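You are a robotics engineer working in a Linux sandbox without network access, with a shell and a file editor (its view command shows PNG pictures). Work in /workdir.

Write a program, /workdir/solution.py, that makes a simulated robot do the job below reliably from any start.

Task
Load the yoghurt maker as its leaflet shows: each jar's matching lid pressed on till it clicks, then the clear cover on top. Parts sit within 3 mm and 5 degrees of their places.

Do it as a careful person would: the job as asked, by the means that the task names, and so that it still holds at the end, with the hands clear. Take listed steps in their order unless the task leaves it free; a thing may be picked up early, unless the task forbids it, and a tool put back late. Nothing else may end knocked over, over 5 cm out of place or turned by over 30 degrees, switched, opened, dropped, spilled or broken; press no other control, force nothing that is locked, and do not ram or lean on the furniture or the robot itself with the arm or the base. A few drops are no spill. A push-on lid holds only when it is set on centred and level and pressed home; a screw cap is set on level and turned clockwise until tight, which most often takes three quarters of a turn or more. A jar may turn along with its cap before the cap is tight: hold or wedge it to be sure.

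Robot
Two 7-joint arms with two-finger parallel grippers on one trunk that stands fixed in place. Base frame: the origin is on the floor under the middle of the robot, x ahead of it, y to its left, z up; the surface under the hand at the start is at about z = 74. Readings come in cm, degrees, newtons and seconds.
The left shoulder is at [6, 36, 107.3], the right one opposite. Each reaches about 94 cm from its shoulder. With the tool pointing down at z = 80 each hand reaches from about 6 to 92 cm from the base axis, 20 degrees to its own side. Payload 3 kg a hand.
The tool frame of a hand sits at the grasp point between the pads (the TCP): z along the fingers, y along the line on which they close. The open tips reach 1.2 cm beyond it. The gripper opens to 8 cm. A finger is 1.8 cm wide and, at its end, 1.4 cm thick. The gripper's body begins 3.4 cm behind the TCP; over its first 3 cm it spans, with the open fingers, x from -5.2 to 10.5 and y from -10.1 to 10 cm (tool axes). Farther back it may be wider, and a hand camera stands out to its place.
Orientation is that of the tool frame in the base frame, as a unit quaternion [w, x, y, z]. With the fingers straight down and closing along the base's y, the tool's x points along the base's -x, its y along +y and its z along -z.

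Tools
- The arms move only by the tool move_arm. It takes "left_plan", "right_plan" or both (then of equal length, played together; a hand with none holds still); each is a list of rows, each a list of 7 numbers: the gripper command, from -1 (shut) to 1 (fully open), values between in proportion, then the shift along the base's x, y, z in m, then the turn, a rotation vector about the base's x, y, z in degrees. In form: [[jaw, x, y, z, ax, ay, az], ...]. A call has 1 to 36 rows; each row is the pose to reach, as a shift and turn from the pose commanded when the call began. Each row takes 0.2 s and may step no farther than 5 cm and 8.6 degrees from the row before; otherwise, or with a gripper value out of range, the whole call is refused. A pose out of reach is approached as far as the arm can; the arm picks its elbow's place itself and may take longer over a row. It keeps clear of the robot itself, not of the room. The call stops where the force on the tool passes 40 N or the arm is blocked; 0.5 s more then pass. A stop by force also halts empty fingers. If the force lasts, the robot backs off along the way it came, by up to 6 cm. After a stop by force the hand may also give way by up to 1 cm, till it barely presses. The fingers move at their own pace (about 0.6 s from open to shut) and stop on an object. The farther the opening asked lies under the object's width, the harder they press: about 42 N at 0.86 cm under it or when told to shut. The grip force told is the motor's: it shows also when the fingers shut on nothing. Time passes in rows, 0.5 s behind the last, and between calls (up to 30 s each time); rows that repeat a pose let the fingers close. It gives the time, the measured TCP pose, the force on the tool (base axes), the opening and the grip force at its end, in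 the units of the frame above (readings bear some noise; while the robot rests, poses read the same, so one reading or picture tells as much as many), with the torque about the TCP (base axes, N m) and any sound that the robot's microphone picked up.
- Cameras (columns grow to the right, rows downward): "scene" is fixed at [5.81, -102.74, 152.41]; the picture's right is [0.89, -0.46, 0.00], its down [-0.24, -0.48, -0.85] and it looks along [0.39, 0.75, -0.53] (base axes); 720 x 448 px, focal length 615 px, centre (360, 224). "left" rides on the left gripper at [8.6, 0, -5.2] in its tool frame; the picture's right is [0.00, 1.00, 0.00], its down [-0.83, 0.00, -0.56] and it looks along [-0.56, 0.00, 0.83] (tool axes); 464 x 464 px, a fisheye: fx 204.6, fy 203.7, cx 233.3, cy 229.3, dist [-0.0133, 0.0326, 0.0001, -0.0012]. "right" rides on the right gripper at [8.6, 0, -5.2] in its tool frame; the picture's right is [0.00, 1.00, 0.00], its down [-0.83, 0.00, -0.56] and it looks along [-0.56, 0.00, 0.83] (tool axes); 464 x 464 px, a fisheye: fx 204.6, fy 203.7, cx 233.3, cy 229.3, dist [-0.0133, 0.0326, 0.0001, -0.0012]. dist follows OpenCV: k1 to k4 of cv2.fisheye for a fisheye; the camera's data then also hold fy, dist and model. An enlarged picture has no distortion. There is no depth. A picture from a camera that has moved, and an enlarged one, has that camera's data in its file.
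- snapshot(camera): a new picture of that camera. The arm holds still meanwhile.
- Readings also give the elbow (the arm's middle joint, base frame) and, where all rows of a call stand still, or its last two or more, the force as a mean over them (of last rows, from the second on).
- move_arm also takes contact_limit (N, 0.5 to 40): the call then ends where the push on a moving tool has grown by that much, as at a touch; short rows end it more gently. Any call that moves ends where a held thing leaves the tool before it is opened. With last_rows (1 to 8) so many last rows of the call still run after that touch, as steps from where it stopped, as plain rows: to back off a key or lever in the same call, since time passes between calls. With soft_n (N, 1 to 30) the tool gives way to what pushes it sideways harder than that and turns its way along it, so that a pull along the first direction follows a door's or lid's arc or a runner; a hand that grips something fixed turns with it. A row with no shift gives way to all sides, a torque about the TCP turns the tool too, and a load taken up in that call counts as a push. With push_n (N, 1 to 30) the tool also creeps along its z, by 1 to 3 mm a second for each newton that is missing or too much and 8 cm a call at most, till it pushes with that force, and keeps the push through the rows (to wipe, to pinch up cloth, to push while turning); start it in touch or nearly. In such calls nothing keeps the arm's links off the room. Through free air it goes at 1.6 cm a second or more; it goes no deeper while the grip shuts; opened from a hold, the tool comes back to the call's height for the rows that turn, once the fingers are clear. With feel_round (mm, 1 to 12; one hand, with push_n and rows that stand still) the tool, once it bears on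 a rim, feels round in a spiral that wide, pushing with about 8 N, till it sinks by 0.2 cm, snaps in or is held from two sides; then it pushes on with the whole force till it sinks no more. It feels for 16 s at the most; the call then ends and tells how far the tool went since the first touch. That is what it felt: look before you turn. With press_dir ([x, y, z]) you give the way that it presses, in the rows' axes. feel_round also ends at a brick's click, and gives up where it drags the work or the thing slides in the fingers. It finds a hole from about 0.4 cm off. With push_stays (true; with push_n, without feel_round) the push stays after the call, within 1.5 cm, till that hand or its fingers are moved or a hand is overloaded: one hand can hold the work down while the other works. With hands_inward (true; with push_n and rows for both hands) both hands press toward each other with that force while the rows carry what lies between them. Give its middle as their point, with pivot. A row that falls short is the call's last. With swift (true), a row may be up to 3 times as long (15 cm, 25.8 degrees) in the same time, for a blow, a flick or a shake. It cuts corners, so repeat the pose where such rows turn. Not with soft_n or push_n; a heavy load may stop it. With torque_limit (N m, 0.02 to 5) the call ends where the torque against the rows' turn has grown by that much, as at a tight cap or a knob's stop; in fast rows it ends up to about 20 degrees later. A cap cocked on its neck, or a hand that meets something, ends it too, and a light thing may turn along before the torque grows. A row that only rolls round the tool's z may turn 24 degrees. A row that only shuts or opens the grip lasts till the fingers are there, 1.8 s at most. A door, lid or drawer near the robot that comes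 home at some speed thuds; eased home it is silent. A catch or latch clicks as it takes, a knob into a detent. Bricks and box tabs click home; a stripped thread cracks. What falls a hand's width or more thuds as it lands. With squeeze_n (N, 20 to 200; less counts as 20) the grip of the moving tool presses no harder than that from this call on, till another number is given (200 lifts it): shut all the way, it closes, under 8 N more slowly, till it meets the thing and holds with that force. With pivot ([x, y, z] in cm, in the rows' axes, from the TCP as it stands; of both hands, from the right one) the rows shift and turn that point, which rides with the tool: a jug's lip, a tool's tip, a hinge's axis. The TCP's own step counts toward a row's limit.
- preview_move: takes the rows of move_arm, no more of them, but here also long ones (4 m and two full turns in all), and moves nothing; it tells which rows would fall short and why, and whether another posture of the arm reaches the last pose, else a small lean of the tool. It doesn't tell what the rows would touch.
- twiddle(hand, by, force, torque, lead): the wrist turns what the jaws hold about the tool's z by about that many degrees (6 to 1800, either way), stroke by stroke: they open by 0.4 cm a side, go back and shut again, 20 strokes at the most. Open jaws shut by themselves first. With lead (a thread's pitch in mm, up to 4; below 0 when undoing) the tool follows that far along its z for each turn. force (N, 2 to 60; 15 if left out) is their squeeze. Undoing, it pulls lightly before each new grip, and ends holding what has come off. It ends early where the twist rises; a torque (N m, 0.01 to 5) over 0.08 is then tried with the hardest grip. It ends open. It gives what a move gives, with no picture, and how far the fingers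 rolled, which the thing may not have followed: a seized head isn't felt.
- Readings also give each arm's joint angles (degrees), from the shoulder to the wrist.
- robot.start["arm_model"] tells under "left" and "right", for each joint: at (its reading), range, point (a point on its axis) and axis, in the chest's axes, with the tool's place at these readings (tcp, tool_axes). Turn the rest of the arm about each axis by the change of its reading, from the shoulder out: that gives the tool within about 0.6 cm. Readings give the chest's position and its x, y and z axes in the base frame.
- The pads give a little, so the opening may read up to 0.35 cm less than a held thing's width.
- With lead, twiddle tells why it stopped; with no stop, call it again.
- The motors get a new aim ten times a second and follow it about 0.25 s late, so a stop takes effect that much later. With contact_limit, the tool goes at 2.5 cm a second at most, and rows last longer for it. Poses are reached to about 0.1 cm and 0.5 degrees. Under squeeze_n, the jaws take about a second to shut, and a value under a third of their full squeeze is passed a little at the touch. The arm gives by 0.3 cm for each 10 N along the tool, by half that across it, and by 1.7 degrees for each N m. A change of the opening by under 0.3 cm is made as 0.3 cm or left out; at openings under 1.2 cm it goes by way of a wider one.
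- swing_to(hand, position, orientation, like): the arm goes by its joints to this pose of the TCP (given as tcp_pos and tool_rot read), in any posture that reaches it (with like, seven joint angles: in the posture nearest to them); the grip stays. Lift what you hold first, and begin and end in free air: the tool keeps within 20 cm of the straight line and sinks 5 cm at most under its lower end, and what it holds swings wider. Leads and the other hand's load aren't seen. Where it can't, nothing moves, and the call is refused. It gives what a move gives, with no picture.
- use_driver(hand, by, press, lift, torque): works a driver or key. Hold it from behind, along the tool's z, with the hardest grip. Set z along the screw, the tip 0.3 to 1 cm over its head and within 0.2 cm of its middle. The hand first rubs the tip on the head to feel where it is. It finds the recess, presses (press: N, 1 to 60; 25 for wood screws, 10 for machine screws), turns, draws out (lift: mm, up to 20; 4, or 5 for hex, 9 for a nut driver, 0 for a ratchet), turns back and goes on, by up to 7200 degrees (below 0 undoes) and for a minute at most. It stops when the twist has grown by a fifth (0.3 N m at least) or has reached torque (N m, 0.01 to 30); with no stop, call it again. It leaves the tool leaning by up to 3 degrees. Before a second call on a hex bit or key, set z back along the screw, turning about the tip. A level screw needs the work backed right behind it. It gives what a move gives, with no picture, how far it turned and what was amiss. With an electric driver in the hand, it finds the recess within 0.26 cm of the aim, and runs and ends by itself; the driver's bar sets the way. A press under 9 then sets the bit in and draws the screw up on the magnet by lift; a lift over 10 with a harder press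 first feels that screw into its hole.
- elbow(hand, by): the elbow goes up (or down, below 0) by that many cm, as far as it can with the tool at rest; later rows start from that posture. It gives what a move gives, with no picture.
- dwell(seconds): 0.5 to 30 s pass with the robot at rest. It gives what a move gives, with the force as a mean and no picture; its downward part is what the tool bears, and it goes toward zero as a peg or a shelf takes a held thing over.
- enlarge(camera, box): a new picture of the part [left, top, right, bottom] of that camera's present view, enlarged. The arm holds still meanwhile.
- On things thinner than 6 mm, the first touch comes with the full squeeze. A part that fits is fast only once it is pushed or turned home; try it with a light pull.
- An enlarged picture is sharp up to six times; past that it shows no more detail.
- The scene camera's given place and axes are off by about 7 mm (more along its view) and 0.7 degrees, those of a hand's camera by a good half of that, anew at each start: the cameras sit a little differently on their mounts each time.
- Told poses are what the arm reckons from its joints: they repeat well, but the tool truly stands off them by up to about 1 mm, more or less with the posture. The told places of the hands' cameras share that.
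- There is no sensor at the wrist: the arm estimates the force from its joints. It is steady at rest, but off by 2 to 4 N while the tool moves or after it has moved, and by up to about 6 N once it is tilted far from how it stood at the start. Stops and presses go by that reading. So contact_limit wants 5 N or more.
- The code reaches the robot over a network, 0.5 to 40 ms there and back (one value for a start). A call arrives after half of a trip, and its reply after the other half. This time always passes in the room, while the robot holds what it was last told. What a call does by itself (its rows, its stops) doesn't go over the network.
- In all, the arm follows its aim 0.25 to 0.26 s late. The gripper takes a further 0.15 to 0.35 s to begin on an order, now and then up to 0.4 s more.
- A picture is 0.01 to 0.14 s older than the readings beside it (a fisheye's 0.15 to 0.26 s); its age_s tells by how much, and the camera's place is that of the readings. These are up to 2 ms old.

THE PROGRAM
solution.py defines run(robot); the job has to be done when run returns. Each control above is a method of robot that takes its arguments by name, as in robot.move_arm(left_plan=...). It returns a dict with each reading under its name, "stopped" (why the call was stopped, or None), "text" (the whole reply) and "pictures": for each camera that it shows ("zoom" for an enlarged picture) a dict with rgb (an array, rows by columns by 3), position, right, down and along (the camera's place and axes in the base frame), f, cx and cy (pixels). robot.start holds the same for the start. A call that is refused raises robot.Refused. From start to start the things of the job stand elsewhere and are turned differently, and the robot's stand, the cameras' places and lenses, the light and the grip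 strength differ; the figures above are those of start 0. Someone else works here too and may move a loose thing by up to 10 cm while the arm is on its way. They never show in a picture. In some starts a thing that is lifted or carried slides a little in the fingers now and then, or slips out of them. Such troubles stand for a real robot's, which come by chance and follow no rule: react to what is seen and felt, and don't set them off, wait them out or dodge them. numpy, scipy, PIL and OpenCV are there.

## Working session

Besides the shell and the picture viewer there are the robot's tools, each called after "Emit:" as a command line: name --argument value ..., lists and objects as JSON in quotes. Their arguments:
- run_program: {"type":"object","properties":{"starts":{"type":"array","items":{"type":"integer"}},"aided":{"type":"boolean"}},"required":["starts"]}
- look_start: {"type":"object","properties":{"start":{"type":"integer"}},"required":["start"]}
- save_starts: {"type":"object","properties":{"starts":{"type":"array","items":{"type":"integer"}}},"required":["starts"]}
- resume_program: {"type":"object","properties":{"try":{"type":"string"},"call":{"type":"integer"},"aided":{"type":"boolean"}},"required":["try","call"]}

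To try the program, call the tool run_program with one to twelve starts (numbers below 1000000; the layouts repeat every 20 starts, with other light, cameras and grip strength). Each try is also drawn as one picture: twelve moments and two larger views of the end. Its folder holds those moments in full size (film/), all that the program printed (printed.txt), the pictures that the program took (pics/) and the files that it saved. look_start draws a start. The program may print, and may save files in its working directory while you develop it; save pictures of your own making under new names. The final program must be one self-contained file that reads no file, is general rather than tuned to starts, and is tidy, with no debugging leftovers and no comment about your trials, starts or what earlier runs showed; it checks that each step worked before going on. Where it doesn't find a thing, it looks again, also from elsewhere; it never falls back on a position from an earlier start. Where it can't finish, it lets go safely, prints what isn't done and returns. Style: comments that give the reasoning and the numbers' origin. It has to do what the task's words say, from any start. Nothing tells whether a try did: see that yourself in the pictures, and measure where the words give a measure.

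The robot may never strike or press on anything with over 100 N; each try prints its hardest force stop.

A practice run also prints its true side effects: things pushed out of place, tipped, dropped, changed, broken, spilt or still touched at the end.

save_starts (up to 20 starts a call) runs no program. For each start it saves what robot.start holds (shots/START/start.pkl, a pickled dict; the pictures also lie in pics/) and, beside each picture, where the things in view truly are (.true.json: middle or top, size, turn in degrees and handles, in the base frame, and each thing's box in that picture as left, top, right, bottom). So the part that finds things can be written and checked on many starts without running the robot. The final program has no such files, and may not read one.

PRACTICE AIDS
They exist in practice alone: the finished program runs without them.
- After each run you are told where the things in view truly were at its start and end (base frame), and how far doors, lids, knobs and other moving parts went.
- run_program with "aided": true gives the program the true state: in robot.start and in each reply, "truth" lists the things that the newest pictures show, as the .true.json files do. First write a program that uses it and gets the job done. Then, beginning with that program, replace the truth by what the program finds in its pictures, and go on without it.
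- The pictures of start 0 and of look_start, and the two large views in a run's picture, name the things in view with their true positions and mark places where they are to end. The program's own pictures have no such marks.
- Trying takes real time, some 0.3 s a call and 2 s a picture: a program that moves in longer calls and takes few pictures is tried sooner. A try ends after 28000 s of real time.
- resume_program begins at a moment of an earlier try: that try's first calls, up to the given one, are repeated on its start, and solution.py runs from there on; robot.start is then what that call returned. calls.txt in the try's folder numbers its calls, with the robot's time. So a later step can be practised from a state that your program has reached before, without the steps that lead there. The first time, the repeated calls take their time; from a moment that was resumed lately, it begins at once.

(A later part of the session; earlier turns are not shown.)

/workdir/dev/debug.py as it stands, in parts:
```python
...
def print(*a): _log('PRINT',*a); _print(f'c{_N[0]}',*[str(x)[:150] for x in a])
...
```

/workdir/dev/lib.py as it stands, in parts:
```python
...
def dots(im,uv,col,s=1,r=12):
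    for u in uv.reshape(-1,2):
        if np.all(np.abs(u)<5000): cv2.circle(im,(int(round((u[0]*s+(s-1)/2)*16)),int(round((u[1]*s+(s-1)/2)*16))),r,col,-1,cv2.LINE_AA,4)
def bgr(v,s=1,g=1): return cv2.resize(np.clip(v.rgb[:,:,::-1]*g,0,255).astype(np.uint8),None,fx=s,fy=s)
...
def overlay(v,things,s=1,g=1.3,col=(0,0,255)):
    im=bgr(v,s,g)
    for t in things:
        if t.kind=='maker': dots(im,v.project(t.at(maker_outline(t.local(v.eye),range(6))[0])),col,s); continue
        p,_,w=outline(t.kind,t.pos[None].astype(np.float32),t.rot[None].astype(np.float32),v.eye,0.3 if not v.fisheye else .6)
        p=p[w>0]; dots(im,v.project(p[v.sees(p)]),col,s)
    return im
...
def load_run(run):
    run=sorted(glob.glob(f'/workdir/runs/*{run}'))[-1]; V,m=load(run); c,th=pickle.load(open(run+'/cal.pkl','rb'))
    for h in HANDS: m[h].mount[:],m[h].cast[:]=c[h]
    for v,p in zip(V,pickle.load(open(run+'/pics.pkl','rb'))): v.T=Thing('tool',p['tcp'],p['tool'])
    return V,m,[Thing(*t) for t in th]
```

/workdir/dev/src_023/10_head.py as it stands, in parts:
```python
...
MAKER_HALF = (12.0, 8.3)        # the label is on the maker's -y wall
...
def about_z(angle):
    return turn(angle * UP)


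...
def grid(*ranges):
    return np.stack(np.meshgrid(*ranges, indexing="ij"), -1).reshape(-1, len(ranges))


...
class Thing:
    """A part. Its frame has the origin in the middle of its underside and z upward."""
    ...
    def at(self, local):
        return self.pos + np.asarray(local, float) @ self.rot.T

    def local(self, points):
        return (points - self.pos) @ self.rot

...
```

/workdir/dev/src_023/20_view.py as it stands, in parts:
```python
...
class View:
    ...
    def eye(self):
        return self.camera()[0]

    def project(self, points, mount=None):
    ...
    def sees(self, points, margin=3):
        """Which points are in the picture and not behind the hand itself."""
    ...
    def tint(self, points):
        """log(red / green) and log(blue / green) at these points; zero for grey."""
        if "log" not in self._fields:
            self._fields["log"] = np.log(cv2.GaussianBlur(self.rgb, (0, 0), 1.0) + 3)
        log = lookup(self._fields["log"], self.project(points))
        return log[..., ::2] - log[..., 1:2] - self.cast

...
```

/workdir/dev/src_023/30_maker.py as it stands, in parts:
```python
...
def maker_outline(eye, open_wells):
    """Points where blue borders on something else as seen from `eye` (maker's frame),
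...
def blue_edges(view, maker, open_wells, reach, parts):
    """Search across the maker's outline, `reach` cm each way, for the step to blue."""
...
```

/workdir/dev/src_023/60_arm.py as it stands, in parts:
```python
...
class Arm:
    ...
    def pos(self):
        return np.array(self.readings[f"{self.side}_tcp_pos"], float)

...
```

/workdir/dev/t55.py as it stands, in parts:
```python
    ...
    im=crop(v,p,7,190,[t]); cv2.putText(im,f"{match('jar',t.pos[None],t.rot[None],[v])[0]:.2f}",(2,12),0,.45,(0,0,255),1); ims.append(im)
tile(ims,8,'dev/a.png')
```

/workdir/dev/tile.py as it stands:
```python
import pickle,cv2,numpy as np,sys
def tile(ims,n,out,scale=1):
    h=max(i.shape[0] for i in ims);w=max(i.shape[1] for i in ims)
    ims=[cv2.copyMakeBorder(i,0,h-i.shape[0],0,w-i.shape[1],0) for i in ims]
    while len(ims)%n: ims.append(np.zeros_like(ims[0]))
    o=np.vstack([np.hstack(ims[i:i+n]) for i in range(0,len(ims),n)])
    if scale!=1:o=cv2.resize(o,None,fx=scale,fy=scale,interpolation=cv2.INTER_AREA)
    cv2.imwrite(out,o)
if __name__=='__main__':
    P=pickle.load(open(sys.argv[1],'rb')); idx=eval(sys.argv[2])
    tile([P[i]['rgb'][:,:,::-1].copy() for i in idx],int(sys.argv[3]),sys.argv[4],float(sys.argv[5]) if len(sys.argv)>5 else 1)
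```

Emit:
run_program --starts '[500,503,507,508,510,515,516,519]' --aided true

```text
start 500: the program ran to its end; ended at 1156 s after 867 calls; force stops 0; side effects: none; picture: runs/024_start500/film.png
truly, at the start (base frame, cm): yoghurt maker middle [68.9, -8.8, 77.5], turned -102.0 degrees; white yoghurt jar middle [65.0, 30.0, 78.3], turned -30.0 degrees; white yoghurt jar middle [81.2, 9.2, 78.3], turned -75.0 degrees; pink yoghurt jar middle [66.0, 19.4, 78.3], turned -102.0 degrees; pink yoghurt jar middle [65.3, 10.5, 78.3], turned -16.0 degrees; green yoghurt jar middle [80.1, 16.9, 78.3], turned -102.0 degrees; green yoghurt jar middle [52.1, 21.5, 78.3], turned -103.0 degrees; clear cover middle [63.4, -34.4, 79.1], turned -102.0 degrees; white jar lid middle [52.7, -13.4, 75.8], turned -19.0 degrees; white jar lid middle [52.3, 10.0, 75.8], turned -102.0 degrees; pink jar lid middle [45.1, -26.7, 75.8], turned 137.0 degrees; pink jar lid middle [53.3, -2.9, 75.8], turned -102.0 degrees; green jar lid middle [40.3, -37.9, 75.8], turned 29.0 degrees; green jar lid middle [46.9, 1.2, 75.8], turned -6.0 degrees; long wooden board middle [62.0, -7.3, 74.6], turned -102.0 degrees
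truly, at the end (base frame, cm): yoghurt maker middle [68.9, -8.8, 77.5], turned -102.0 degrees; white yoghurt jar middle [66.8, -0.8, 80.5], turned -69.0 degrees; white yoghurt jar middle [74.2, -2.3, 80.5], turned -85.0 degrees; pink yoghurt jar middle [65.2, -8.1, 80.5], turned -93.0 degrees; pink yoghurt jar middle [72.5, -9.6, 80.5], turned -36.0 degrees; green yoghurt jar middle [63.7, -15.3, 80.5], turned 157.0 degrees; green yoghurt jar middle [70.9, -17.0, 80.5], turned -70.0 degrees; clear cover middle [68.9, -8.7, 83.1], turned -102.0 degrees; white jar lid middle [74.2, -2.3, 83.2], turned -9.0 degrees; white jar lid middle [66.8, -0.8, 83.2], turned -134.0 degrees; pink jar lid middle [72.5, -9.6, 83.2], turned 168.0 degrees; pink jar lid middle [65.2, -8.1, 83.2], turned -122.0 degrees; green jar lid middle [63.7, -15.3, 83.2], turned 89.0 degrees; green jar lid middle [70.9, -17.0, 83.2], turned -6.0 degrees
c131 Looking again: DROP green jar
c280 Looking again: stopped in row 4 (left hand): the held thing left the tool; the commanded pose is now the measured one
c354 Looking again: DROP green jar
c455 Looking again: stopped in row 4 (right hand): the held thing left the tool; the commanded pose is now the measured one
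c531 Looking again: DROP white lid
c772 Looking again: DROP cover
c867 Done: six jars, six clicked lids and the cover.

start 503: the program ran to its end; ended at 1219 s after 781 calls; force stops 0; side effects: none; picture: runs/024_start503/film.png
truly, at the start (base frame, cm): yoghurt maker middle [70.7, -0.1, 77.5], turned 7.0 degrees; white yoghurt jar middle [64.3, 34.1, 78.3], turned 16.0 degrees; white yoghurt jar middle [82.2, 18.3, 77.4], turned 90.0 degrees; pink yoghurt jar middle [54.9, 33.6, 78.3], turned -6.0 degrees; pink yoghurt jar middle [66.4, 15.6, 78.3], turned 164.0 degrees; green yoghurt jar middle [72.3, 30.4, 78.3], turned -85.0 degrees; green yoghurt jar middle [49.0, 3.7, 78.3], turned 38.0 degrees; clear cover middle [71.0, -23.6, 79.1], turned -85.0 degrees; white jar lid middle [53.6, -13.2, 75.8], turned -85.0 degrees; white jar lid middle [45.2, 11.9, 75.8], turned -159.0 degrees; pink jar lid middle [50.2, -23.1, 75.8], turned -145.0 degrees; pink jar lid middle [45.5, 26.1, 75.8], turned 65.0 degrees; green jar lid middle [49.3, -37.0, 75.5], turned -137.0 degrees; green jar lid middle [50.0, -4.5, 75.8], turned -94.0 degrees; long wooden board middle [61.9, 2.0, 74.6], turned -85.0 degrees
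truly, at the end (base frame, cm): yoghurt maker middle [70.7, -0.1, 77.5], turned 7.0 degrees; white yoghurt jar middle [63.7, -4.7, 80.5], turned 26.0 degrees; white yoghurt jar middle [62.9, 2.8, 80.5], turned 12.0 degrees; pink yoghurt jar middle [70.3, 3.7, 80.5], turned -56.0 degrees; pink yoghurt jar middle [71.1, -3.8, 80.5], turned 120.0 degrees; green yoghurt jar middle [77.7, 4.5, 80.5], turned -47.0 degrees; green yoghurt jar middle [78.6, -2.9, 80.5], turned 58.0 degrees; clear cover middle [70.8, -0.1, 83.1], turned 7.0 degrees; white jar lid middle [63.7, -4.7, 83.2], turned -76.0 degrees; white jar lid middle [62.9, 2.8, 83.2], turned -170.0 degrees; pink jar lid middle [70.3, 3.7, 83.2], turned -125.0 degrees; pink jar lid middle [71.1, -3.8, 83.2], turned 155.0 degrees; green jar lid middle [77.7, 4.5, 83.2], turned 7.0 degrees; green jar lid middle [78.6, -2.9, 83.2], turned -94.0 degrees
c120 Looking again: DROP green jar
c279 Looking again: DROP pink jar
c561 Looking again: the pink lid isn't where it was
c781 Done: six jars, six clicked lids and the cover.

start 507: the program ran to its end; ended at 932 s after 587 calls; force stops 0; side effects: none; picture: runs/024_start507/film.png
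truly, at the start (base frame, cm): yoghurt maker middle [72.0, -4.1, 77.5], turned -95.0 degrees; white yoghurt jar middle [71.4, 32.9, 78.3], turned 103.0 degrees; white yoghurt jar middle [89.6, 14.5, 76.5], turned 90.0 degrees; pink yoghurt jar middle [62.5, 28.3, 78.3], turned 101.0 degrees; pink yoghurt jar middle [65.3, 15.4, 78.3], turned 71.0 degrees; green yoghurt jar middle [72.9, 23.0, 78.3], turned -39.0 degrees; green yoghurt jar middle [51.7, 20.6, 78.3], turned 117.0 degrees; clear cover middle [69.9, -30.2, 79.1], turned -95.0 degrees; white jar lid middle [48.6, -19.2, 75.8], turned 121.0 degrees; white jar lid middle [53.8, 8.7, 75.8], turned -177.0 degrees; pink jar lid middle [56.5, -8.1, 75.8], turned 92.0 degrees; pink jar lid middle [57.4, 0.8, 75.8], turned 81.0 degrees; green jar lid middle [45.9, -33.4, 75.8], turned 34.0 degrees; green jar lid middle [48.7, -7.6, 75.8], turned 85.0 degrees; long wooden board middle [65.0, -3.5, 74.6], turned -95.0 degrees
truly, at the end (base frame, cm): yoghurt maker middle [71.9, -4.0, 77.5], turned -95.0 degrees; white yoghurt jar middle [76.2, 3.2, 80.5], turned 52.0 degrees; white yoghurt jar middle [89.0, 14.5, 76.6], turned 90.0 degrees; pink yoghurt jar middle [68.1, -3.7, 80.5], turned 100.0 degrees; pink yoghurt jar middle [75.6, -4.3, 80.5], turned -64.0 degrees; green yoghurt jar middle [67.5, -11.2, 80.5], turned -68.0 degrees; green yoghurt jar middle [74.9, -11.8, 80.5], turned 117.0 degrees; clear cover middle [69.9, -30.2, 79.1], turned -95.0 degrees; white jar lid middle [50.5, -18.9, 75.8], turned 149.0 degrees; white jar lid middle [53.8, 8.7, 75.8], turned -177.0 degrees; pink jar lid middle [56.5, -8.1, 75.8], turned 92.0 degrees; pink jar lid middle [57.4, 0.8, 75.8], turned 81.0 degrees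; green jar lid middle [45.9, -33.4, 75.8], turned 34.0 degrees; green jar lid middle [48.7, -7.6, 75.8], turned 85.0 degrees
c72 Looking again: DROP flip
c144 Looking again: DROP pink jar
c345 Looking again: DROP white jar
c409 Looking again: the white jar isn't where it was
c470 Looking again: the white jar isn't where it was
c531 Looking again: the white jar isn't where it was
c587 Not done: the white jar isn't in its place; the white lid isn't in its place; the white lid isn't in its place; the pink lid isn't in its place; the p

start 508: the program ran to its end; ended at 985 s after 700 calls; force stops 0; side effects: none; picture: runs/024_start508/film.png
truly, at the start (base frame, cm): yoghurt maker middle [76.0, 18.2, 77.5], turned -77.0 degrees; white yoghurt jar middle [55.0, 48.6, 78.3], turned 92.0 degrees; white yoghurt jar middle [74.2, 36.1, 78.3], turned -80.0 degrees; pink yoghurt jar middle [63.7, 51.3, 78.3], turned 79.0 degrees; pink yoghurt jar middle [67.4, 35.7, 78.3], turned -84.0 degrees; green yoghurt jar middle [76.0, 45.8, 78.3], turned -16.0 degrees; green yoghurt jar middle [58.2, 40.0, 78.3], turned -129.0 degrees; clear cover middle [76.4, -9.1, 79.1], turned -80.0 degrees; white jar lid middle [61.9, 8.8, 75.8], turned 11.0 degrees; white jar lid middle [50.0, 24.8, 75.8], turned -127.0 degrees; pink jar lid middle [64.5, -11.2, 75.8], turned 3.0 degrees; pink jar lid middle [60.0, 20.7, 75.8], turned 107.0 degrees; green jar lid middle [55.0, -22.2, 75.8], turned -68.0 degrees; green jar lid middle [50.2, 13.9, 75.8], turned -68.0 degrees; long wooden board middle [65.0, 15.6, 74.6], turned -80.0 degrees
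truly, at the end (base frame, cm): yoghurt maker middle [75.9, 18.2, 77.5], turned -77.0 degrees; white yoghurt jar middle [70.5, 24.6, 80.5], turned 131.0 degrees; white yoghurt jar middle [77.9, 26.3, 80.5], turned -120.0 degrees; pink yoghurt jar middle [72.3, 17.2, 80.5], turned 119.0 degrees; pink yoghurt jar middle [79.5, 19.0, 80.5], turned -105.0 degrees; green yoghurt jar middle [81.3, 11.7, 80.5], turned -86.0 degrees; green yoghurt jar middle [74.0, 9.9, 80.5], turned 130.0 degrees; clear cover middle [76.4, -9.1, 79.1], turned -80.0 degrees; white jar lid middle [65.0, 14.6, 75.8], turned 29.0 degrees; white jar lid middle [77.9, 26.3, 83.2], turned -68.0 degrees; pink jar lid middle [64.6, -11.4, 75.8], turned -1.0 degrees; pink jar lid middle [79.5, 19.0, 83.2], turned 76.0 degrees; green jar lid middle [55.0, -22.2, 75.8], turned -68.0 degrees; green jar lid middle [81.3, 11.7, 83.2], turned -56.0 degrees
c107 Looking again: DROP green jar
c308 Looking again: DROP pink lid
c454 Looking again: DROP white lid
c530 Looking again: the place for the pink lid isn't where it was
c609 Looking again: the place for the pink lid isn't where it was
c689 Looking again: the place for the pink lid isn't where it was
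c700 Not done: the white lid isn't in its place; the pink lid isn't in its place; the green lid isn't in its place; the cover isn't in its place

start 510: the program ran to its end; ended at 833 s after 589 calls; force stops 0; side effects: none; picture: runs/024_start510/film.png
truly, at the start (base frame, cm): yoghurt maker middle [68.2, -0.1, 77.5], turned -90.0 degrees; white yoghurt jar middle [75.3, 34.5, 78.3], turned -90.0 degrees; white yoghurt jar middle [57.2, 26.1, 78.3], turned 69.0 degrees; pink yoghurt jar middle [67.0, 35.6, 78.3], turned 20.0 degrees; pink yoghurt jar middle [45.8, 13.8, 78.3], turned 164.0 degrees; green yoghurt jar middle [74.0, 27.4, 78.3], turned -90.0 degrees; green yoghurt jar middle [74.6, 19.8, 78.3], turned 123.0 degrees; clear cover middle [68.0, -26.3, 79.1], turned -90.0 degrees; white jar lid middle [51.6, -14.5, 75.8], turned -90.0 degrees; white jar lid middle [49.1, 5.5, 75.8], turned 87.0 degrees; pink jar lid middle [51.5, -23.0, 75.8], turned -90.0 degrees; pink jar lid middle [47.3, 23.4, 75.8], turned -81.0 degrees; green jar lid middle [53.5, -39.1, 75.7], turned -158.0 degrees; green jar lid middle [54.0, -4.9, 75.8], turned 22.0 degrees; red napkin middle [87.6, -31.8, 76.5], its own corners [[92.4, -22.6, 74.2], [85.4, -28.8, 74.1], [86.2, -43.0, 74.1], [93.1, -27.8, 74.1]], 17% lying open; crank knob middle [74.8, -49.2, 75.7], turned -90.0 degrees
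truly, at the end (base frame, cm): yoghurt maker middle [68.2, -0.1, 77.5], turned -90.0 degrees; white yoghurt jar middle [64.4, 7.4, 80.5], turned -109.0 degrees; white yoghurt jar middle [72.0, 7.4, 80.5], turned -3.0 degrees; pink yoghurt jar middle [71.9, -0.2, 80.5], turned -10.0 degrees; pink yoghurt jar middle [64.4, -0.1, 80.5], turned 134.0 degrees; green yoghurt jar middle [71.9, -7.6, 80.5], turned 179.0 degrees; green yoghurt jar middle [85.6, -7.0, 76.6], turned 23.0 degrees; clear cover middle [68.0, -26.3, 79.1], turned -90.0 degrees; white jar lid middle [51.6, -14.5, 75.8], turned -90.0 degrees; white jar lid middle [49.1, 5.5, 75.8], turned 87.0 degrees; pink jar lid middle [51.5, -23.0, 75.8], turned -90.0 degrees; pink jar lid middle [47.3, 23.4, 75.8], turned -81.0 degrees; green jar lid middle [53.5, -39.1, 75.7], turned -158.0 degrees; green jar lid middle [54.0, -4.9, 75.8], turned 22.0 degrees
c97 Looking again: the white jar isn't where it was
c194 Looking again: DROP green jar
c338 Looking again: no jar that is due was found where it can be gripped
c402 Looking again: no jar that is due was found where it can be gripped
c466 Looking again: no jar that is due was found where it can be gripped
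c529 Looking again: no jar that is due was found where it can be gripped
c589 Not done: the green jar isn't in its place; the white lid isn't in its place; the white lid isn't in its place; the pink lid isn't in its place; the p

start 515: the program ran to its end; ended at 1455 s after 1013 calls; force stops 0; side effects: none; picture: runs/024_start515/film.png
truly, at the start (base frame, cm): yoghurt maker middle [74.1, 1.8, 77.5], turned -9.0 degrees; white yoghurt jar middle [71.7, 28.6, 78.3], turned 153.0 degrees; white yoghurt jar middle [79.8, 14.7, 78.3], turned -94.0 degrees; pink yoghurt jar middle [62.7, 28.7, 78.3], turned -172.0 degrees; pink yoghurt jar middle [71.1, 15.3, 78.3], turned -94.0 degrees; green yoghurt jar middle [83.1, 23.2, 78.3], turned 141.0 degrees; green yoghurt jar middle [54.8, 21.3, 78.3], turned 149.0 degrees; clear cover middle [71.0, -29.7, 79.1], turned -94.0 degrees; white jar lid middle [64.5, -12.9, 75.8], turned -174.0 degrees; white jar lid middle [54.1, 10.9, 75.8], turned -37.0 degrees; pink jar lid middle [51.3, -24.9, 75.8], turned -154.0 degrees; pink jar lid middle [50.8, 1.9, 75.8], turned -80.0 degrees; green jar lid middle [54.5, -39.1, 75.8], turned 68.0 degrees; green jar lid middle [56.0, -8.3, 75.8], turned -94.0 degrees; long wooden board middle [65.9, -3.0, 74.6], turned -94.0 degrees; red napkin middle [90.3, -36.4, 76.5], its own corners [[95.6, -27.5, 74.2], [88.2, -33.3, 74.1], [88.1, -47.6, 74.1], [95.9, -32.8, 74.1]], 17% lying open
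truly, at the end (base frame, cm): yoghurt maker middle [74.2, 1.8, 77.5], turned -9.0 degrees; white yoghurt jar middle [67.4, 6.7, 80.5], turned 153.0 degrees; white yoghurt jar middle [66.2, -0.7, 80.5], turned -121.0 degrees; pink yoghurt jar middle [73.6, -1.9, 80.5], turned 5.0 degrees; pink yoghurt jar middle [74.8, 5.4, 80.5], turned -94.0 degrees; green yoghurt jar middle [82.1, 4.3, 80.5], turned 151.0 degrees; green yoghurt jar middle [80.9, -3.2, 80.5], turned 141.0 degrees; clear cover middle [74.1, 1.7, 83.1], turned -9.0 degrees; white jar lid middle [66.2, -0.7, 83.2], turned 133.0 degrees; white jar lid middle [67.4, 6.7, 83.2], turned -27.0 degrees; pink jar lid middle [73.6, -1.9, 83.2], turned -80.0 degrees; pink jar lid middle [74.8, 5.4, 83.2], turned 4.0 degrees; green jar lid middle [80.9, -3.2, 83.2], turned -108.0 degrees; green jar lid middle [82.1, 4.3, 83.2], turned -124.0 degrees
c152 Looking again: DROP pink jar
c300 Looking again: DROP white jar
c369 Looking again: stopped in row 5 (left hand): the held thing left the tool; the commanded pose is now the measured one
c530 Looking again: DROP green lid
c645 Looking again: DROP pink lid
c835 Looking again: no part that is due can be gripped and brought to its place
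c1013 Done: six jars, six clicked lids and the cover.

start 516: the program ran to its end; ended at 1007 s after 737 calls; force stops 0; side effects: none; picture: runs/024_start516/film.png
truly, at the start (base frame, cm): yoghurt maker middle [51.1, 5.4, 77.5], turned -90.0 degrees; white yoghurt jar middle [37.5, 35.6, 78.3], turned 46.0 degrees; white yoghurt jar middle [56.8, 24.1, 78.3], turned -90.0 degrees; pink yoghurt jar middle [51.3, 42.1, 78.3], turned 143.0 degrees; pink yoghurt jar middle [48.0, 24.1, 78.3], turned -90.0 degrees; green yoghurt jar middle [56.8, 32.9, 78.3], turned -90.0 degrees; green yoghurt jar middle [37.0, 22.6, 78.3], turned -146.0 degrees; clear cover middle [51.1, -20.8, 79.1], turned -90.0 degrees; white jar lid middle [30.5, -9.0, 75.8], turned 44.0 degrees; white jar lid middle [27.5, 19.5, 75.8], turned 103.0 degrees; pink jar lid middle [34.6, -17.6, 75.8], turned -90.0 degrees; pink jar lid middle [27.4, 0.4, 75.8], turned -1.0 degrees; green jar lid middle [28.7, -33.5, 75.5], turned 79.0 degrees; green jar lid middle [34.6, -0.6, 75.8], turned -90.0 degrees; red napkin middle [70.8, -26.2, 76.5], its own corners [[75.5, -16.9, 74.2], [68.5, -23.2, 74.1], [69.4, -37.5, 74.1], [76.2, -22.2, 74.1]], 17% lying open; yoghurt maker leaflet middle [79.4, 7.2, 87.3], turned -100.0 degrees
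truly, at the end (base frame, cm): yoghurt maker middle [51.2, 5.4, 77.5], turned -90.0 degrees; white yoghurt jar middle [47.3, 12.9, 80.5], turned 84.0 degrees; white yoghurt jar middle [55.0, 13.0, 80.5], turned -90.0 degrees; pink yoghurt jar middle [47.5, 5.4, 80.5], turned 123.0 degrees; pink yoghurt jar middle [54.9, 5.5, 80.5], turned -110.0 degrees; green yoghurt jar middle [54.8, -2.0, 80.5], turned -129.0 degrees; green yoghurt jar middle [47.4, -2.1, 80.5], turned 141.0 degrees; clear cover middle [51.1, 5.4, 83.1], turned -90.0 degrees; white jar lid middle [55.0, 13.0, 83.2], turned 46.0 degrees; white jar lid middle [47.3, 12.9, 83.2], turned 56.0 degrees; pink jar lid middle [47.5, 5.4, 83.2], turned -80.0 degrees; pink jar lid middle [54.9, 5.5, 83.2], turned -91.0 degrees; green jar lid middle [47.4, -2.1, 83.2], turned 168.0 degrees; green jar lid middle [54.8, -2.0, 83.2], turned -91.0 degrees; crank knob middle [58.0, -43.6, 75.7], turned -90.0 degrees; mill drawer middle [58.2, -53.1, 75.7], turned -90.0 degrees
c106 Looking again: DROP white jar
c235 Looking again: DROP green jar
c340 Looking again: DROP white jar
c571 Looking again: DROP white lid
c736 Done: six jars, six clicked lids and the cover.

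start 519: the program ran to its end; ended at 1264 s after 866 calls; force stops 0; side effects: none; picture: runs/024_start519/film.png
truly, at the start (base frame, cm): yoghurt maker middle [60.8, 8.7, 77.5], turned -103.0 degrees; white yoghurt jar middle [61.9, 41.3, 78.3], turned 29.0 degrees; white yoghurt jar middle [49.9, 23.7, 78.3], turned -72.0 degrees; pink yoghurt jar middle [75.8, 41.2, 78.3], turned -137.0 degrees; pink yoghurt jar middle [60.0, 28.6, 78.3], turned -117.0 degrees; green yoghurt jar middle [72.5, 34.2, 78.3], turned -103.0 degrees; green yoghurt jar middle [42.0, 29.7, 78.3], turned 89.0 degrees; clear cover middle [54.8, -16.8, 79.1], turned -103.0 degrees; white jar lid middle [41.4, -1.6, 75.8], turned -103.0 degrees; white jar lid middle [45.9, 37.2, 75.8], turned 0.0 degrees; pink jar lid middle [37.2, -9.6, 75.8], turned -55.0 degrees; pink jar lid middle [45.3, 14.9, 75.8], turned -103.0 degrees; green jar lid middle [35.3, -26.0, 75.5], turned 128.0 degrees; green jar lid middle [43.4, 6.6, 75.8], turned -103.0 degrees; long wooden board middle [54.0, 10.3, 74.6], turned -103.0 degrees; red napkin middle [72.2, -26.4, 76.5], its own corners [[79.0, -18.5, 74.2], [70.7, -23.0, 74.1], [68.2, -37.1, 74.1], [78.4, -23.8, 74.1]], 17% lying open
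truly, at the end (base frame, cm): yoghurt maker middle [60.8, 8.7, 77.5], turned -103.0 degrees; white yoghurt jar middle [58.8, 17.0, 80.5], turned 51.0 degrees; white yoghurt jar middle [66.2, 15.2, 80.5], turned -72.0 degrees; pink yoghurt jar middle [57.1, 9.6, 80.5], turned 99.0 degrees; pink yoghurt jar middle [64.4, 7.9, 80.5], turned -137.0 degrees; green yoghurt jar middle [62.8, 0.5, 80.5], turned -83.0 degrees; green yoghurt jar middle [55.4, 2.3, 80.5], turned 129.0 degrees; clear cover middle [54.8, -16.8, 79.1], turned -103.0 degrees; white jar lid middle [66.2, 15.2, 83.2], turned -83.0 degrees; white jar lid middle [45.9, 37.2, 75.8], turned 0.0 degrees; pink jar lid middle [37.2, -9.6, 75.8], turned -55.0 degrees; pink jar lid middle [60.6, 32.7, 78.0], turned 180.0 degrees; green jar lid middle [35.3, -26.0, 75.5], turned 128.0 degrees; green jar lid middle [49.4, 4.7, 77.9], turned -101.0 degrees; crank knob middle [55.7, -40.4, 75.7], turned -104.0 degrees; mill drawer middle [53.7, -49.7, 75.7], turned -104.0 degrees
c88 Looking again: DROP flip
c198 Looking again: DROP pink jar
c299 Looking again: the white jar isn't where it was
c398 Looking again: DROP pink jar
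c565 Looking again: DROP pink lid
c652 Looking again: no part that is due can be gripped and brought to its place
c805 Looking again: DROP green lid
c866 Not done: the white lid isn't in its place; the pink lid isn't in its place; the pink lid isn't in its place; the green lid isn't in its place; the gr
```

```bash
cd /workdir && f(){ awk -v a=$2 -v b=$3 '{n=substr($1,2)+0; if(n>=a&&n<=b) print}' runs/024_start$1/log.txt | grep -v -E "untwist|elbow" | cut -c1-${4:-200}; }; echo 508; f 508 512 532; f 508 590 610; echo 507; f 507 396 410 | grep -v take_stock; echo 510;  f 510 392 402| grep -v take_stock; echo 515; f 515 800 835 | cut -c1-180 | awk 'NR<8||NR>27'
```

```text
508
c513 p121 t709 confirmed <carry left pink lid [ 64.56 -11.25  76.77] [10.  5.  0.] -> [71.73 17.1  84.11] [-40.   5.   0.] c1.4>
c519 p123 t716   standing <pink lid [ 64.51 -11.28  75.2 ] lean 0.0 yaw 0.0 s0.70>
c519 p123 t716 fit_closely <pink lid [ 64.51 -11.28  75.2 ] lean 0.0 yaw 0.0 s0.70>
c520 p123 t716 confirmed <carry left pink lid [ 64.56 -11.27  76.77] [10.  5.  0.] -> [71.73 17.1  84.11] [-40.   5.   0.] c1.4>
c524 p124 t723   standing <pink lid [ 64.48 -11.25  75.2 ] lean 0.0 yaw 0.0 s0.74>
c526 p124 t727   TRUTH pink jar lid [64.50, -11.30, 75.80] 3.00 0
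c526 p124 t727 take <hold <pink lid [ 0.21 -0.    1.47] lean 175.2 yaw -170.2 s0.70> gap 5.47 F33.1>
c527 p124 t729   TRUTH pink jar lid [64.50, -11.30, 88.40] 4.00 0
c528 p124 t732   TRUTH pink jar lid [71.60, 17.20, 88.30] -47.00 0
c529 p125 t732 measure None <pink lid [ 0.17 -0.03  1.57] lean 175.4 yaw -170.3 s0.63> <pink lid [71.7  17.15 87.62] lean 0.3 yaw -49.6 s0.63> 5.47
c530 p126 t732   standing <pink seated jar [72.35 17.15 77.44] lean 0.0 yaw 0.0 s0.59>
c530 p126 t732 PRINT Looking again: the place for the pink lid isn't where it was
c531 p126 t733   TRUTH pink jar lid [71.60, 17.20, 91.30] -47.00 0
c532 p126 t736   TRUTH pink jar lid [64.50, -11.30, 88.30] 3.00 0
c592 p140 t818 confirmed <carry left pink lid [ 64.62 -11.26  76.77] [10.  5.  0.] -> [71.66 17.05 84.11] [-110.    5.    0.] c1.4>
c598 p142 t824   standing <pink lid [ 64.59 -11.25  75.2 ] lean 0.0 yaw 0.0 s0.69>
c598 p142 t824 fit_closely <pink lid [ 64.59 -11.25  75.2 ] lean 0.0 yaw 0.0 s0.69>
c599 p142 t824 confirmed <carry left pink lid [ 64.64 -11.24  76.77] [10.  5.  0.] -> [71.66 17.05 84.11] [-110.    5.    0.] c1.4>
c603 p143 t832   standing <pink lid [ 64.55 -11.26  75.2 ] lean 0.0 yaw 0.0 s0.73>
c605 p143 t836 take <hold <pink lid [ 0.2  -0.    1.58] lean 174.9 yaw -170.3 s0.69> gap 5.47 F33.2>
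c606 p143 t838   TRUTH pink jar lid [64.50, -11.20, 88.20] 3.00 0
c607 p143 t843   TRUTH pink jar lid [71.70, 17.10, 88.30] -121.00 0
c608 p144 t843 measure None <pink lid [ 0.18 -0.06  1.6 ] lean 175.2 yaw -170.4 s0.68> <pink lid [71.61 17.02 87.65] lean 0.4 yaw -119.7 s0.68> 5.44
c609 p145 t843   standing <pink seated jar [72.3  17.17 77.44] lean 0.0 yaw 0.0 s0.61>
c609 p145 t843 PRINT Looking again: the place for the pink lid isn't where it was
c610 p145 t845   TRUTH pink jar lid [71.70, 17.10, 91.30] -121.00 0
507
c400 p97 t608 fit_maker <maker [71.92 -3.99 75.18] lean 0.0 yaw -94.7 s0.94>
c400 p97 t608 find_cover <cover [ 69.9  -30.11  75.2 ] lean 0.0 yaw 85.4 s0.62>
c400 p97 t608 hunt <jar [85.86 14.45 76.61] lean 88.7 yaw 84.2 s0.42>
c400 p97 t608 hunt <jar [68.91  5.28 82.09] lean 150.9 yaw -143.0 s0.26>
c403 p97 t632 confirmed <carry left white jar [87.73 14.48 76.93] [-179.  -26.    0.] -> [77.51 27.06 78.07] [-90. -25.   0.] c23.8>
c409 p99 t642 fit_closely <white jar [85.86 14.45 76.61] lean 88.7 yaw 84.2 s0.00>
c409 p99 t642 PRINT Looking again: the white jar isn't where it was
510
c396 p101 t575   standing <green jar [85.9  -7.41 74.  ] lean 0.0 yaw -45.5 s0.13>
c396 p101 t575 hunt <jar [86.85 -9.8  76.47] lean 90.4 yaw 19.5 s0.57>
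c396 p101 t575 fit_closely <green jar [86.85 -9.8  76.47] lean 90.4 yaw 19.5 s0.57>
c396 p101 t575 inspect <green jar [86.85 -9.8  76.47] lean 90.4 yaw 19.5 s0.57> from <green jar [86.71 -9.82 76.53] lean 90.7 yaw -45.5 s0.43>
c402 p103 t580   standing <green jar [85.93 -7.4  74.  ] lean 0.0 yaw 19.5 s0.13>
c402 p103 t580 hunt <jar [86.86 -9.79 76.5 ] lean 90.2 yaw 18.4 s0.57>
c402 p103 t580 fit_closely <green jar [86.86 -9.8  76.49] lean 90.5 yaw 18.9 s0.57>
c402 p103 t580 inspect <green jar [86.86 -9.8  76.49] lean 90.5 yaw 18.9 s0.57> from <green jar [86.85 -9.8  76.47] lean 90.4 yaw 19.5 s0.57>
c402 p103 t580 PRINT Looking again: no jar that is due was found where it can be gripped
515
c802 p187 t1145   reply move_arm stopped in row 23 (right hand): the force on the tool changed by as much as was asked; the [heard: snap]
c802 p187 t1145   TRUTH white yoghurt jar [66.20, -0.60, 80.50] -121.00 0
c802 p187 t1145   TRUTH white jar lid [66.20, -0.60, 83.20] 133.00 0
c802 p187 t1145 press True
c803 p187 t1146   TRUTH white jar lid [66.20, -0.70, 83.20] 133.00 0
c804 p187 t1146 confirmed <carry right green lid [ 56.49 -26.59  76.96] [130. -50.   0.] -> [ 53.35 -12.41  78.34] [-45.  40.  -0.] c28.7>
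c811 p189 t1155   standing <green lid [ 56.54 -26.76  75.2 ] lean 0.0 yaw 112.2 s0.62>
c834 p191 t1202   reply preview_move  [right hand would fall short: row 3, 4, 5, 6, 7, 8, 9, 10 (row 3: joint 5, 6 at its end (1 is at the shoulder); short by 0.2 cm and 42.0 degre
c835 p191 t1202   reply preview_move  [right hand would fall short: row 3, 4, 5, 6, 7, 8, 9, 10 (row 3: joint 5, 6 at its end (1 is at the shoulder); short by 0.2 cm and 41.0 degre
c835 p191 t1202 PRINT Looking again: no part that is due can be gripped and brought to its place
```

```bash
cd /workdir && grep -E "fit_maker|PRINT" runs/024_start508/log.txt | cut -c1-120 | tail -12; cat > dev/t56.py <<'EOF'
from lib import *
V,m,F=load_run('024_start508')
good=replace(F[0],pos=np.array([75.93,18.15,F[0].pos[2]]),rot=about_z(-77))
ims=[]
for v in V[117:121]:
    im=overlay(v,[good]); 
    dots(im,v.project(F[0].at(maker_outline(F[0].local(v.eye),[])[0])),(0,255,0)); ims.append(cv2.resize(im,(400,400)))
V,m,F=load_run('024_start507')
for v in V[97:99]: ims.append(cv2.resize(bgr(v),(400,400))); print(v.tint(np.array([[89,14.5,76.6]])),v.sees(np.array([[89,14.5,76.6]])),v.eye)
V,m,F=load_run('024_start510')
for v in V[101:103]: ims.append(cv2.resize(bgr(v),(400,400)))
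tile(ims,4,'dev/a.png')
EOF
python3 dev/t56.py
```

```text
c258 p63 t371 fit_maker <maker [75.92 18.14 75.24] lean 0.0 yaw -76.4 s0.88>
c283 p69 t406 fit_maker <maker [75.94 18.22 75.24] lean 0.0 yaw -76.4 s0.68>
c308 p74 t444 PRINT Looking again: DROP pink lid
c362 p88 t502 fit_maker <maker [76.03 18.18 75.24] lean 0.0 yaw -76.5 s0.78>
c454 p107 t639 PRINT Looking again: DROP white lid
c509 p121 t698 fit_maker <maker [75.34 18.   75.24] lean 0.0 yaw -76.6 s0.78>
c530 p126 t732 PRINT Looking again: the place for the pink lid isn't where it was
c588 p140 t806 fit_maker <maker [75.32 17.97 75.24] lean 0.0 yaw -76.5 s0.71>
c609 p145 t843 PRINT Looking again: the place for the pink lid isn't where it was
c668 p159 t921 fit_maker <maker [75.33 17.99 75.24] lean 0.0 yaw -76.5 s0.77>
c689 p164 t958 PRINT Looking again: the place for the pink lid isn't where it was
c700 p164 t984 PRINT Not done: the white lid isn't in its place; the pink lid isn't in its place; the green lid isn't in
[[-0.01  0.06]] [False] [82.72 23.1  95.  ]
[[-0.01  0.06]] [False] [80.66 13.96 95.  ]
```

View /workdir/dev/a.png

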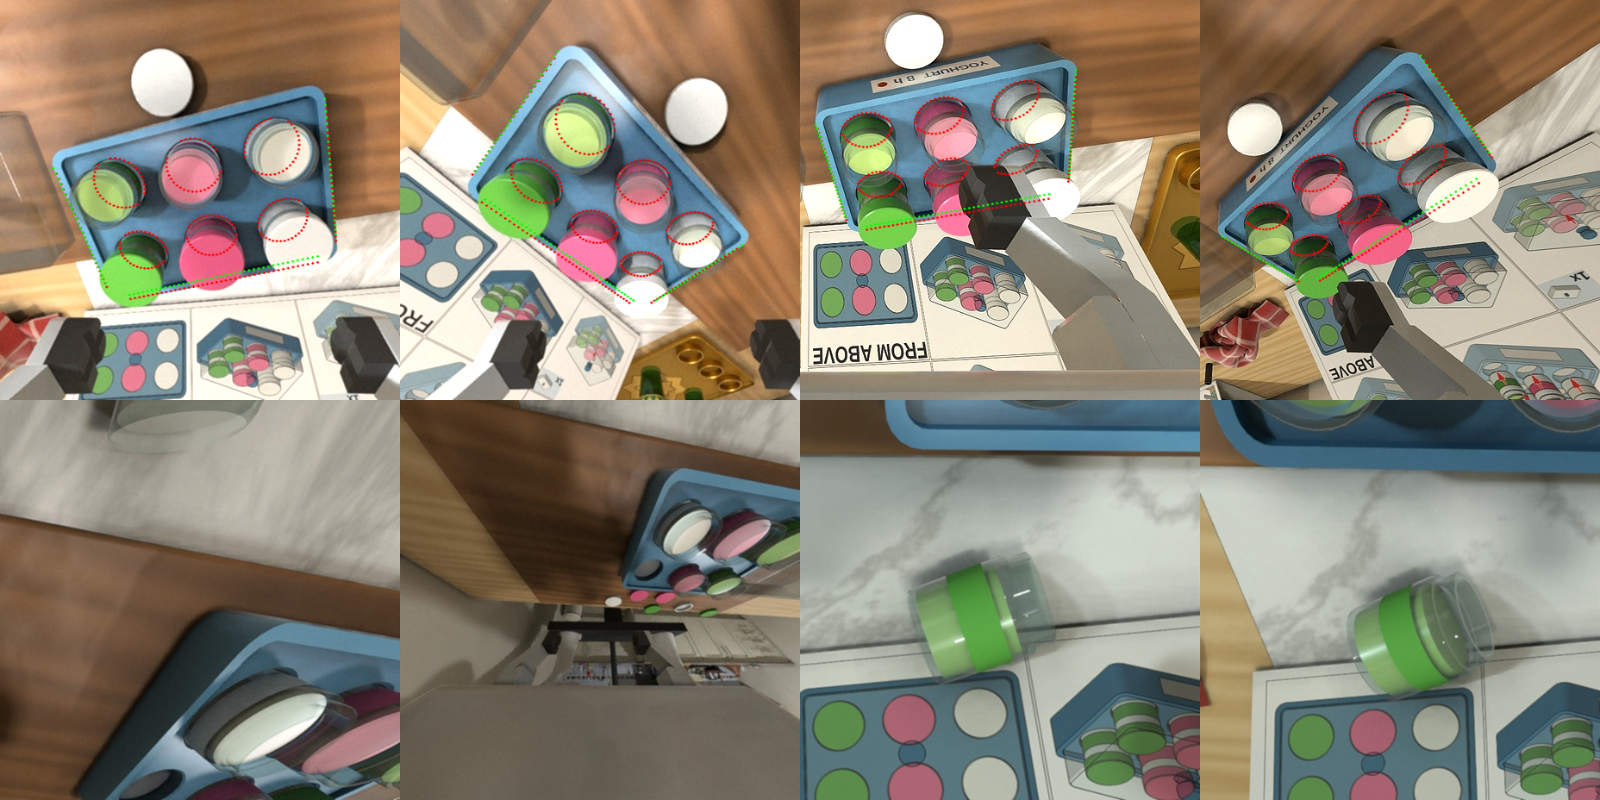

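```bash
cd /workdir && cat > dev/t57.py <<'EOF'
from lib import *
import lib
def foot(eye,open_wells):
    points,inward=[np.zeros((0,3))],[np.zeros((0,3))]
    for k, sign in grid([0, 1], [-1, 1]):
        out = sign * np.eye(3)[k]
        if eye @ out > MAKER_HALF[k] - 0.5:
            along = np.arange(2 - MAKER_HALF[1 - k], MAKER_HALF[1 - k] - 1.9, 0.5)
            points.append(out * MAKER_HALF[k] + along[:, None] * np.eye(3)[1 - k])
            inward.append(np.tile(-out, (len(along), 1)))
    return np.vstack(points), np.vstack(inward)
lib.maker_outline=foot
R=[]
for run in sorted(glob.glob('runs/02[23]*')):
    V,m,F=load_run(run[5:])
    l=[x for x in open(run+'/log.txt') if 'fit_maker' in x][0]
    mk=Thing('maker',np.array(l.split('[')[1].split(']')[0].split(),float),about_z(float(l.split('yaw ')[1].split()[0])))
    for v in V[10:16]:
        e=mk.local(v.eye)
        if not len(foot(e,[])[0]): continue
        try: p,uv,n,N=blue_edges(v,mk,[],0.5,[])
        except Exception as ex: continue
        out=np.where(np.abs(p)>=[*np.subtract(MAKER_HALF,.01),9],np.sign(p),0)
        g=((v.project(mk.at(p-0.1*out))-v.project(mk.at(p)))*n).sum(1)*10
        d=((uv-v.project(mk.at(p)))*n).sum(1)/g
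        for o in np.unique(out,axis=0):
            s=(out==o).all(1)
            if s.sum()>12: R.append(((e@o-abs(o[:2])@MAKER_HALF)/e[2],np.median(d[s]),np.subtract(*np.percentile(d[s],[75,25])),s.sum()))
R=np.array(R)
for a,b in ((-.1,0),(0,.03),(.03,.08),(.08,.15),(.15,.3),(.3,1)):
    s=(R[:,0]>=a)&(R[:,0]<b)
    if s.any(): print(a,b,s.sum(),np.percentile(R[s,1],[0,10,50,90,100]),np.median(R[s,2]).round(3))
EOF
python3 dev/t57.py
```

```text
-0.1 0 8 [-0.1  -0.1  -0.03  0.04  0.05] 0.017
0 0.03 22 [-0.    0.01  0.07  0.13  0.14] 0.043
0.03 0.08 31 [-0.05 -0.01  0.11  0.38  0.41] 0.043
0.08 0.15 25 [-0.02  0.03  0.08  0.27  0.39] 0.036
0.15 0.3 11 [-0.09 -0.04  0.08  0.11  0.12] 0.038
0.3 1 7 [-0.01 -0.01  0.03  0.05  0.07] 0.045
```

```bash
cd /workdir && sed -i 's/^            points.append(out \* MAKER_HALF\[k\] + along/            along=along[(np.abs(along)>6)|(k==0)]\n&/; s/s.sum()>12/s.sum()>7/' dev/t57.py && python3 dev/t57.py; for r in runs/02[23]*; do grep -B1 "aim <cover" $r/log.txt | grep -o -E "fit_maker.*" | sed 's/fit_maker <maker//; s/lean 0.0//' | tr '\n' ' '; grep -c "lower None <cover" $r/log.txt | tr '\n' ' '; grep "fit_maker" $r/log.txt | tail -1 | grep -o "\[.*" | sed 's/lean 0.0//'; done
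```

```text
-0.1 0 8 [-0.1  -0.1  -0.02  0.04  0.05] 0.019
0 0.03 22 [0.01 0.02 0.08 0.13 0.13] 0.038
0.03 0.08 31 [-0.05 -0.01  0.09  0.27  0.35] 0.043
0.08 0.15 25 [-0.02  0.01  0.06  0.11  0.25] 0.033
0.15 0.3 11 [-0.07 -0.04  0.04  0.1   0.12] 0.038
0.3 1 7 [-0.01 -0.01  0.03  0.06  0.07] 0.045
 [70.77  0.03 75.22]  yaw 6.7 s0.96> 1 [70.77 -0.12 75.22]  yaw 6.5 s0.56>
 [51.2   5.25 75.25]  yaw -89.9 s0.86> 1 [51.12  5.25 75.25]  yaw -90.1 s0.93>
 [70.63 19.18 75.25]  yaw -78.0 s0.88> 1 [70.57 19.22 75.25]  yaw -78.0 s0.69>
0 [60.83  8.7  75.24]  yaw -103.2 s0.84>
 [70.69 -0.17 75.25]  yaw 6.6 s0.87> 1 [70.64 -0.1  75.25]  yaw 6.3 s0.74>
 [72.   -4.13 75.23]  yaw -94.9 s1.00> 1 [72.02 -4.21 75.23]  yaw -94.7 s0.83>
 [67.7  -2.31 75.28]  yaw -102.0 s0.88> 1 [67.69 -2.31 75.28]  yaw -102.1 s0.88>
 [53.84 12.47 75.27]  yaw -90.4 s0.59>  [53.45 12.46 75.27]  yaw -89.8 s0.73> 2 [53.52 12.45 75.27]  yaw -90.3 s0.69>
 [60.79  8.7  75.23]  yaw -103.4 s0.88> 1 [60.8   8.71 75.23]  yaw -103.1 s0.72>
 [68.93 -8.79 75.22]  yaw -102.3 s1.00> 1 [68.88 -8.84 75.22]  yaw -102.1 s0.85>
 [71.91  6.87 75.23]  yaw -80.9 s0.90> 1 [72.02  6.89 75.23]  yaw -80.6 s0.90>
 [68.    5.82 75.24]  yaw -78.1 s0.90> 1 [68.02  5.76 75.24]  yaw -78.1 s0.70>
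 [73.67 12.31 75.25]  yaw -82.0 s0.43> 1 [73.69 12.23 75.25]  yaw -82.1 s0.84>
 [60.48 -4.92 75.21]  yaw -96.5 s1.00> 1 [60.47 -5.01 75.21]  yaw -96.4 s0.86>
 [76.38 11.02 75.24]  yaw -76.2 s0.50> 1 [76.39 10.97 75.24]  yaw -76.4 s0.99>
 [76.07 18.17 75.3 ]  yaw -76.7 s0.94> 1 [76.1  18.21 75.3 ]  yaw -76.5 s0.68>
 [63.6  -9.75 75.28]  yaw -94.3 s1.00> 1 [63.63 -9.8  75.28]  yaw -94.1 s0.87>
 [68.27 -0.11 75.27]  yaw -90.4 s0.97> 1 [68.24 -0.07 75.27]  yaw -90.3 s0.88>
 [73.83 -3.44 75.27]  yaw -93.0 s1.00> 1 [73.86 -3.48 75.27]  yaw -93.0 s0.78>
 [58.27  7.38 75.26]  yaw -88.5 s1.00> 1 [58.28  7.31 75.26]  yaw -88.5 s0.82>
```

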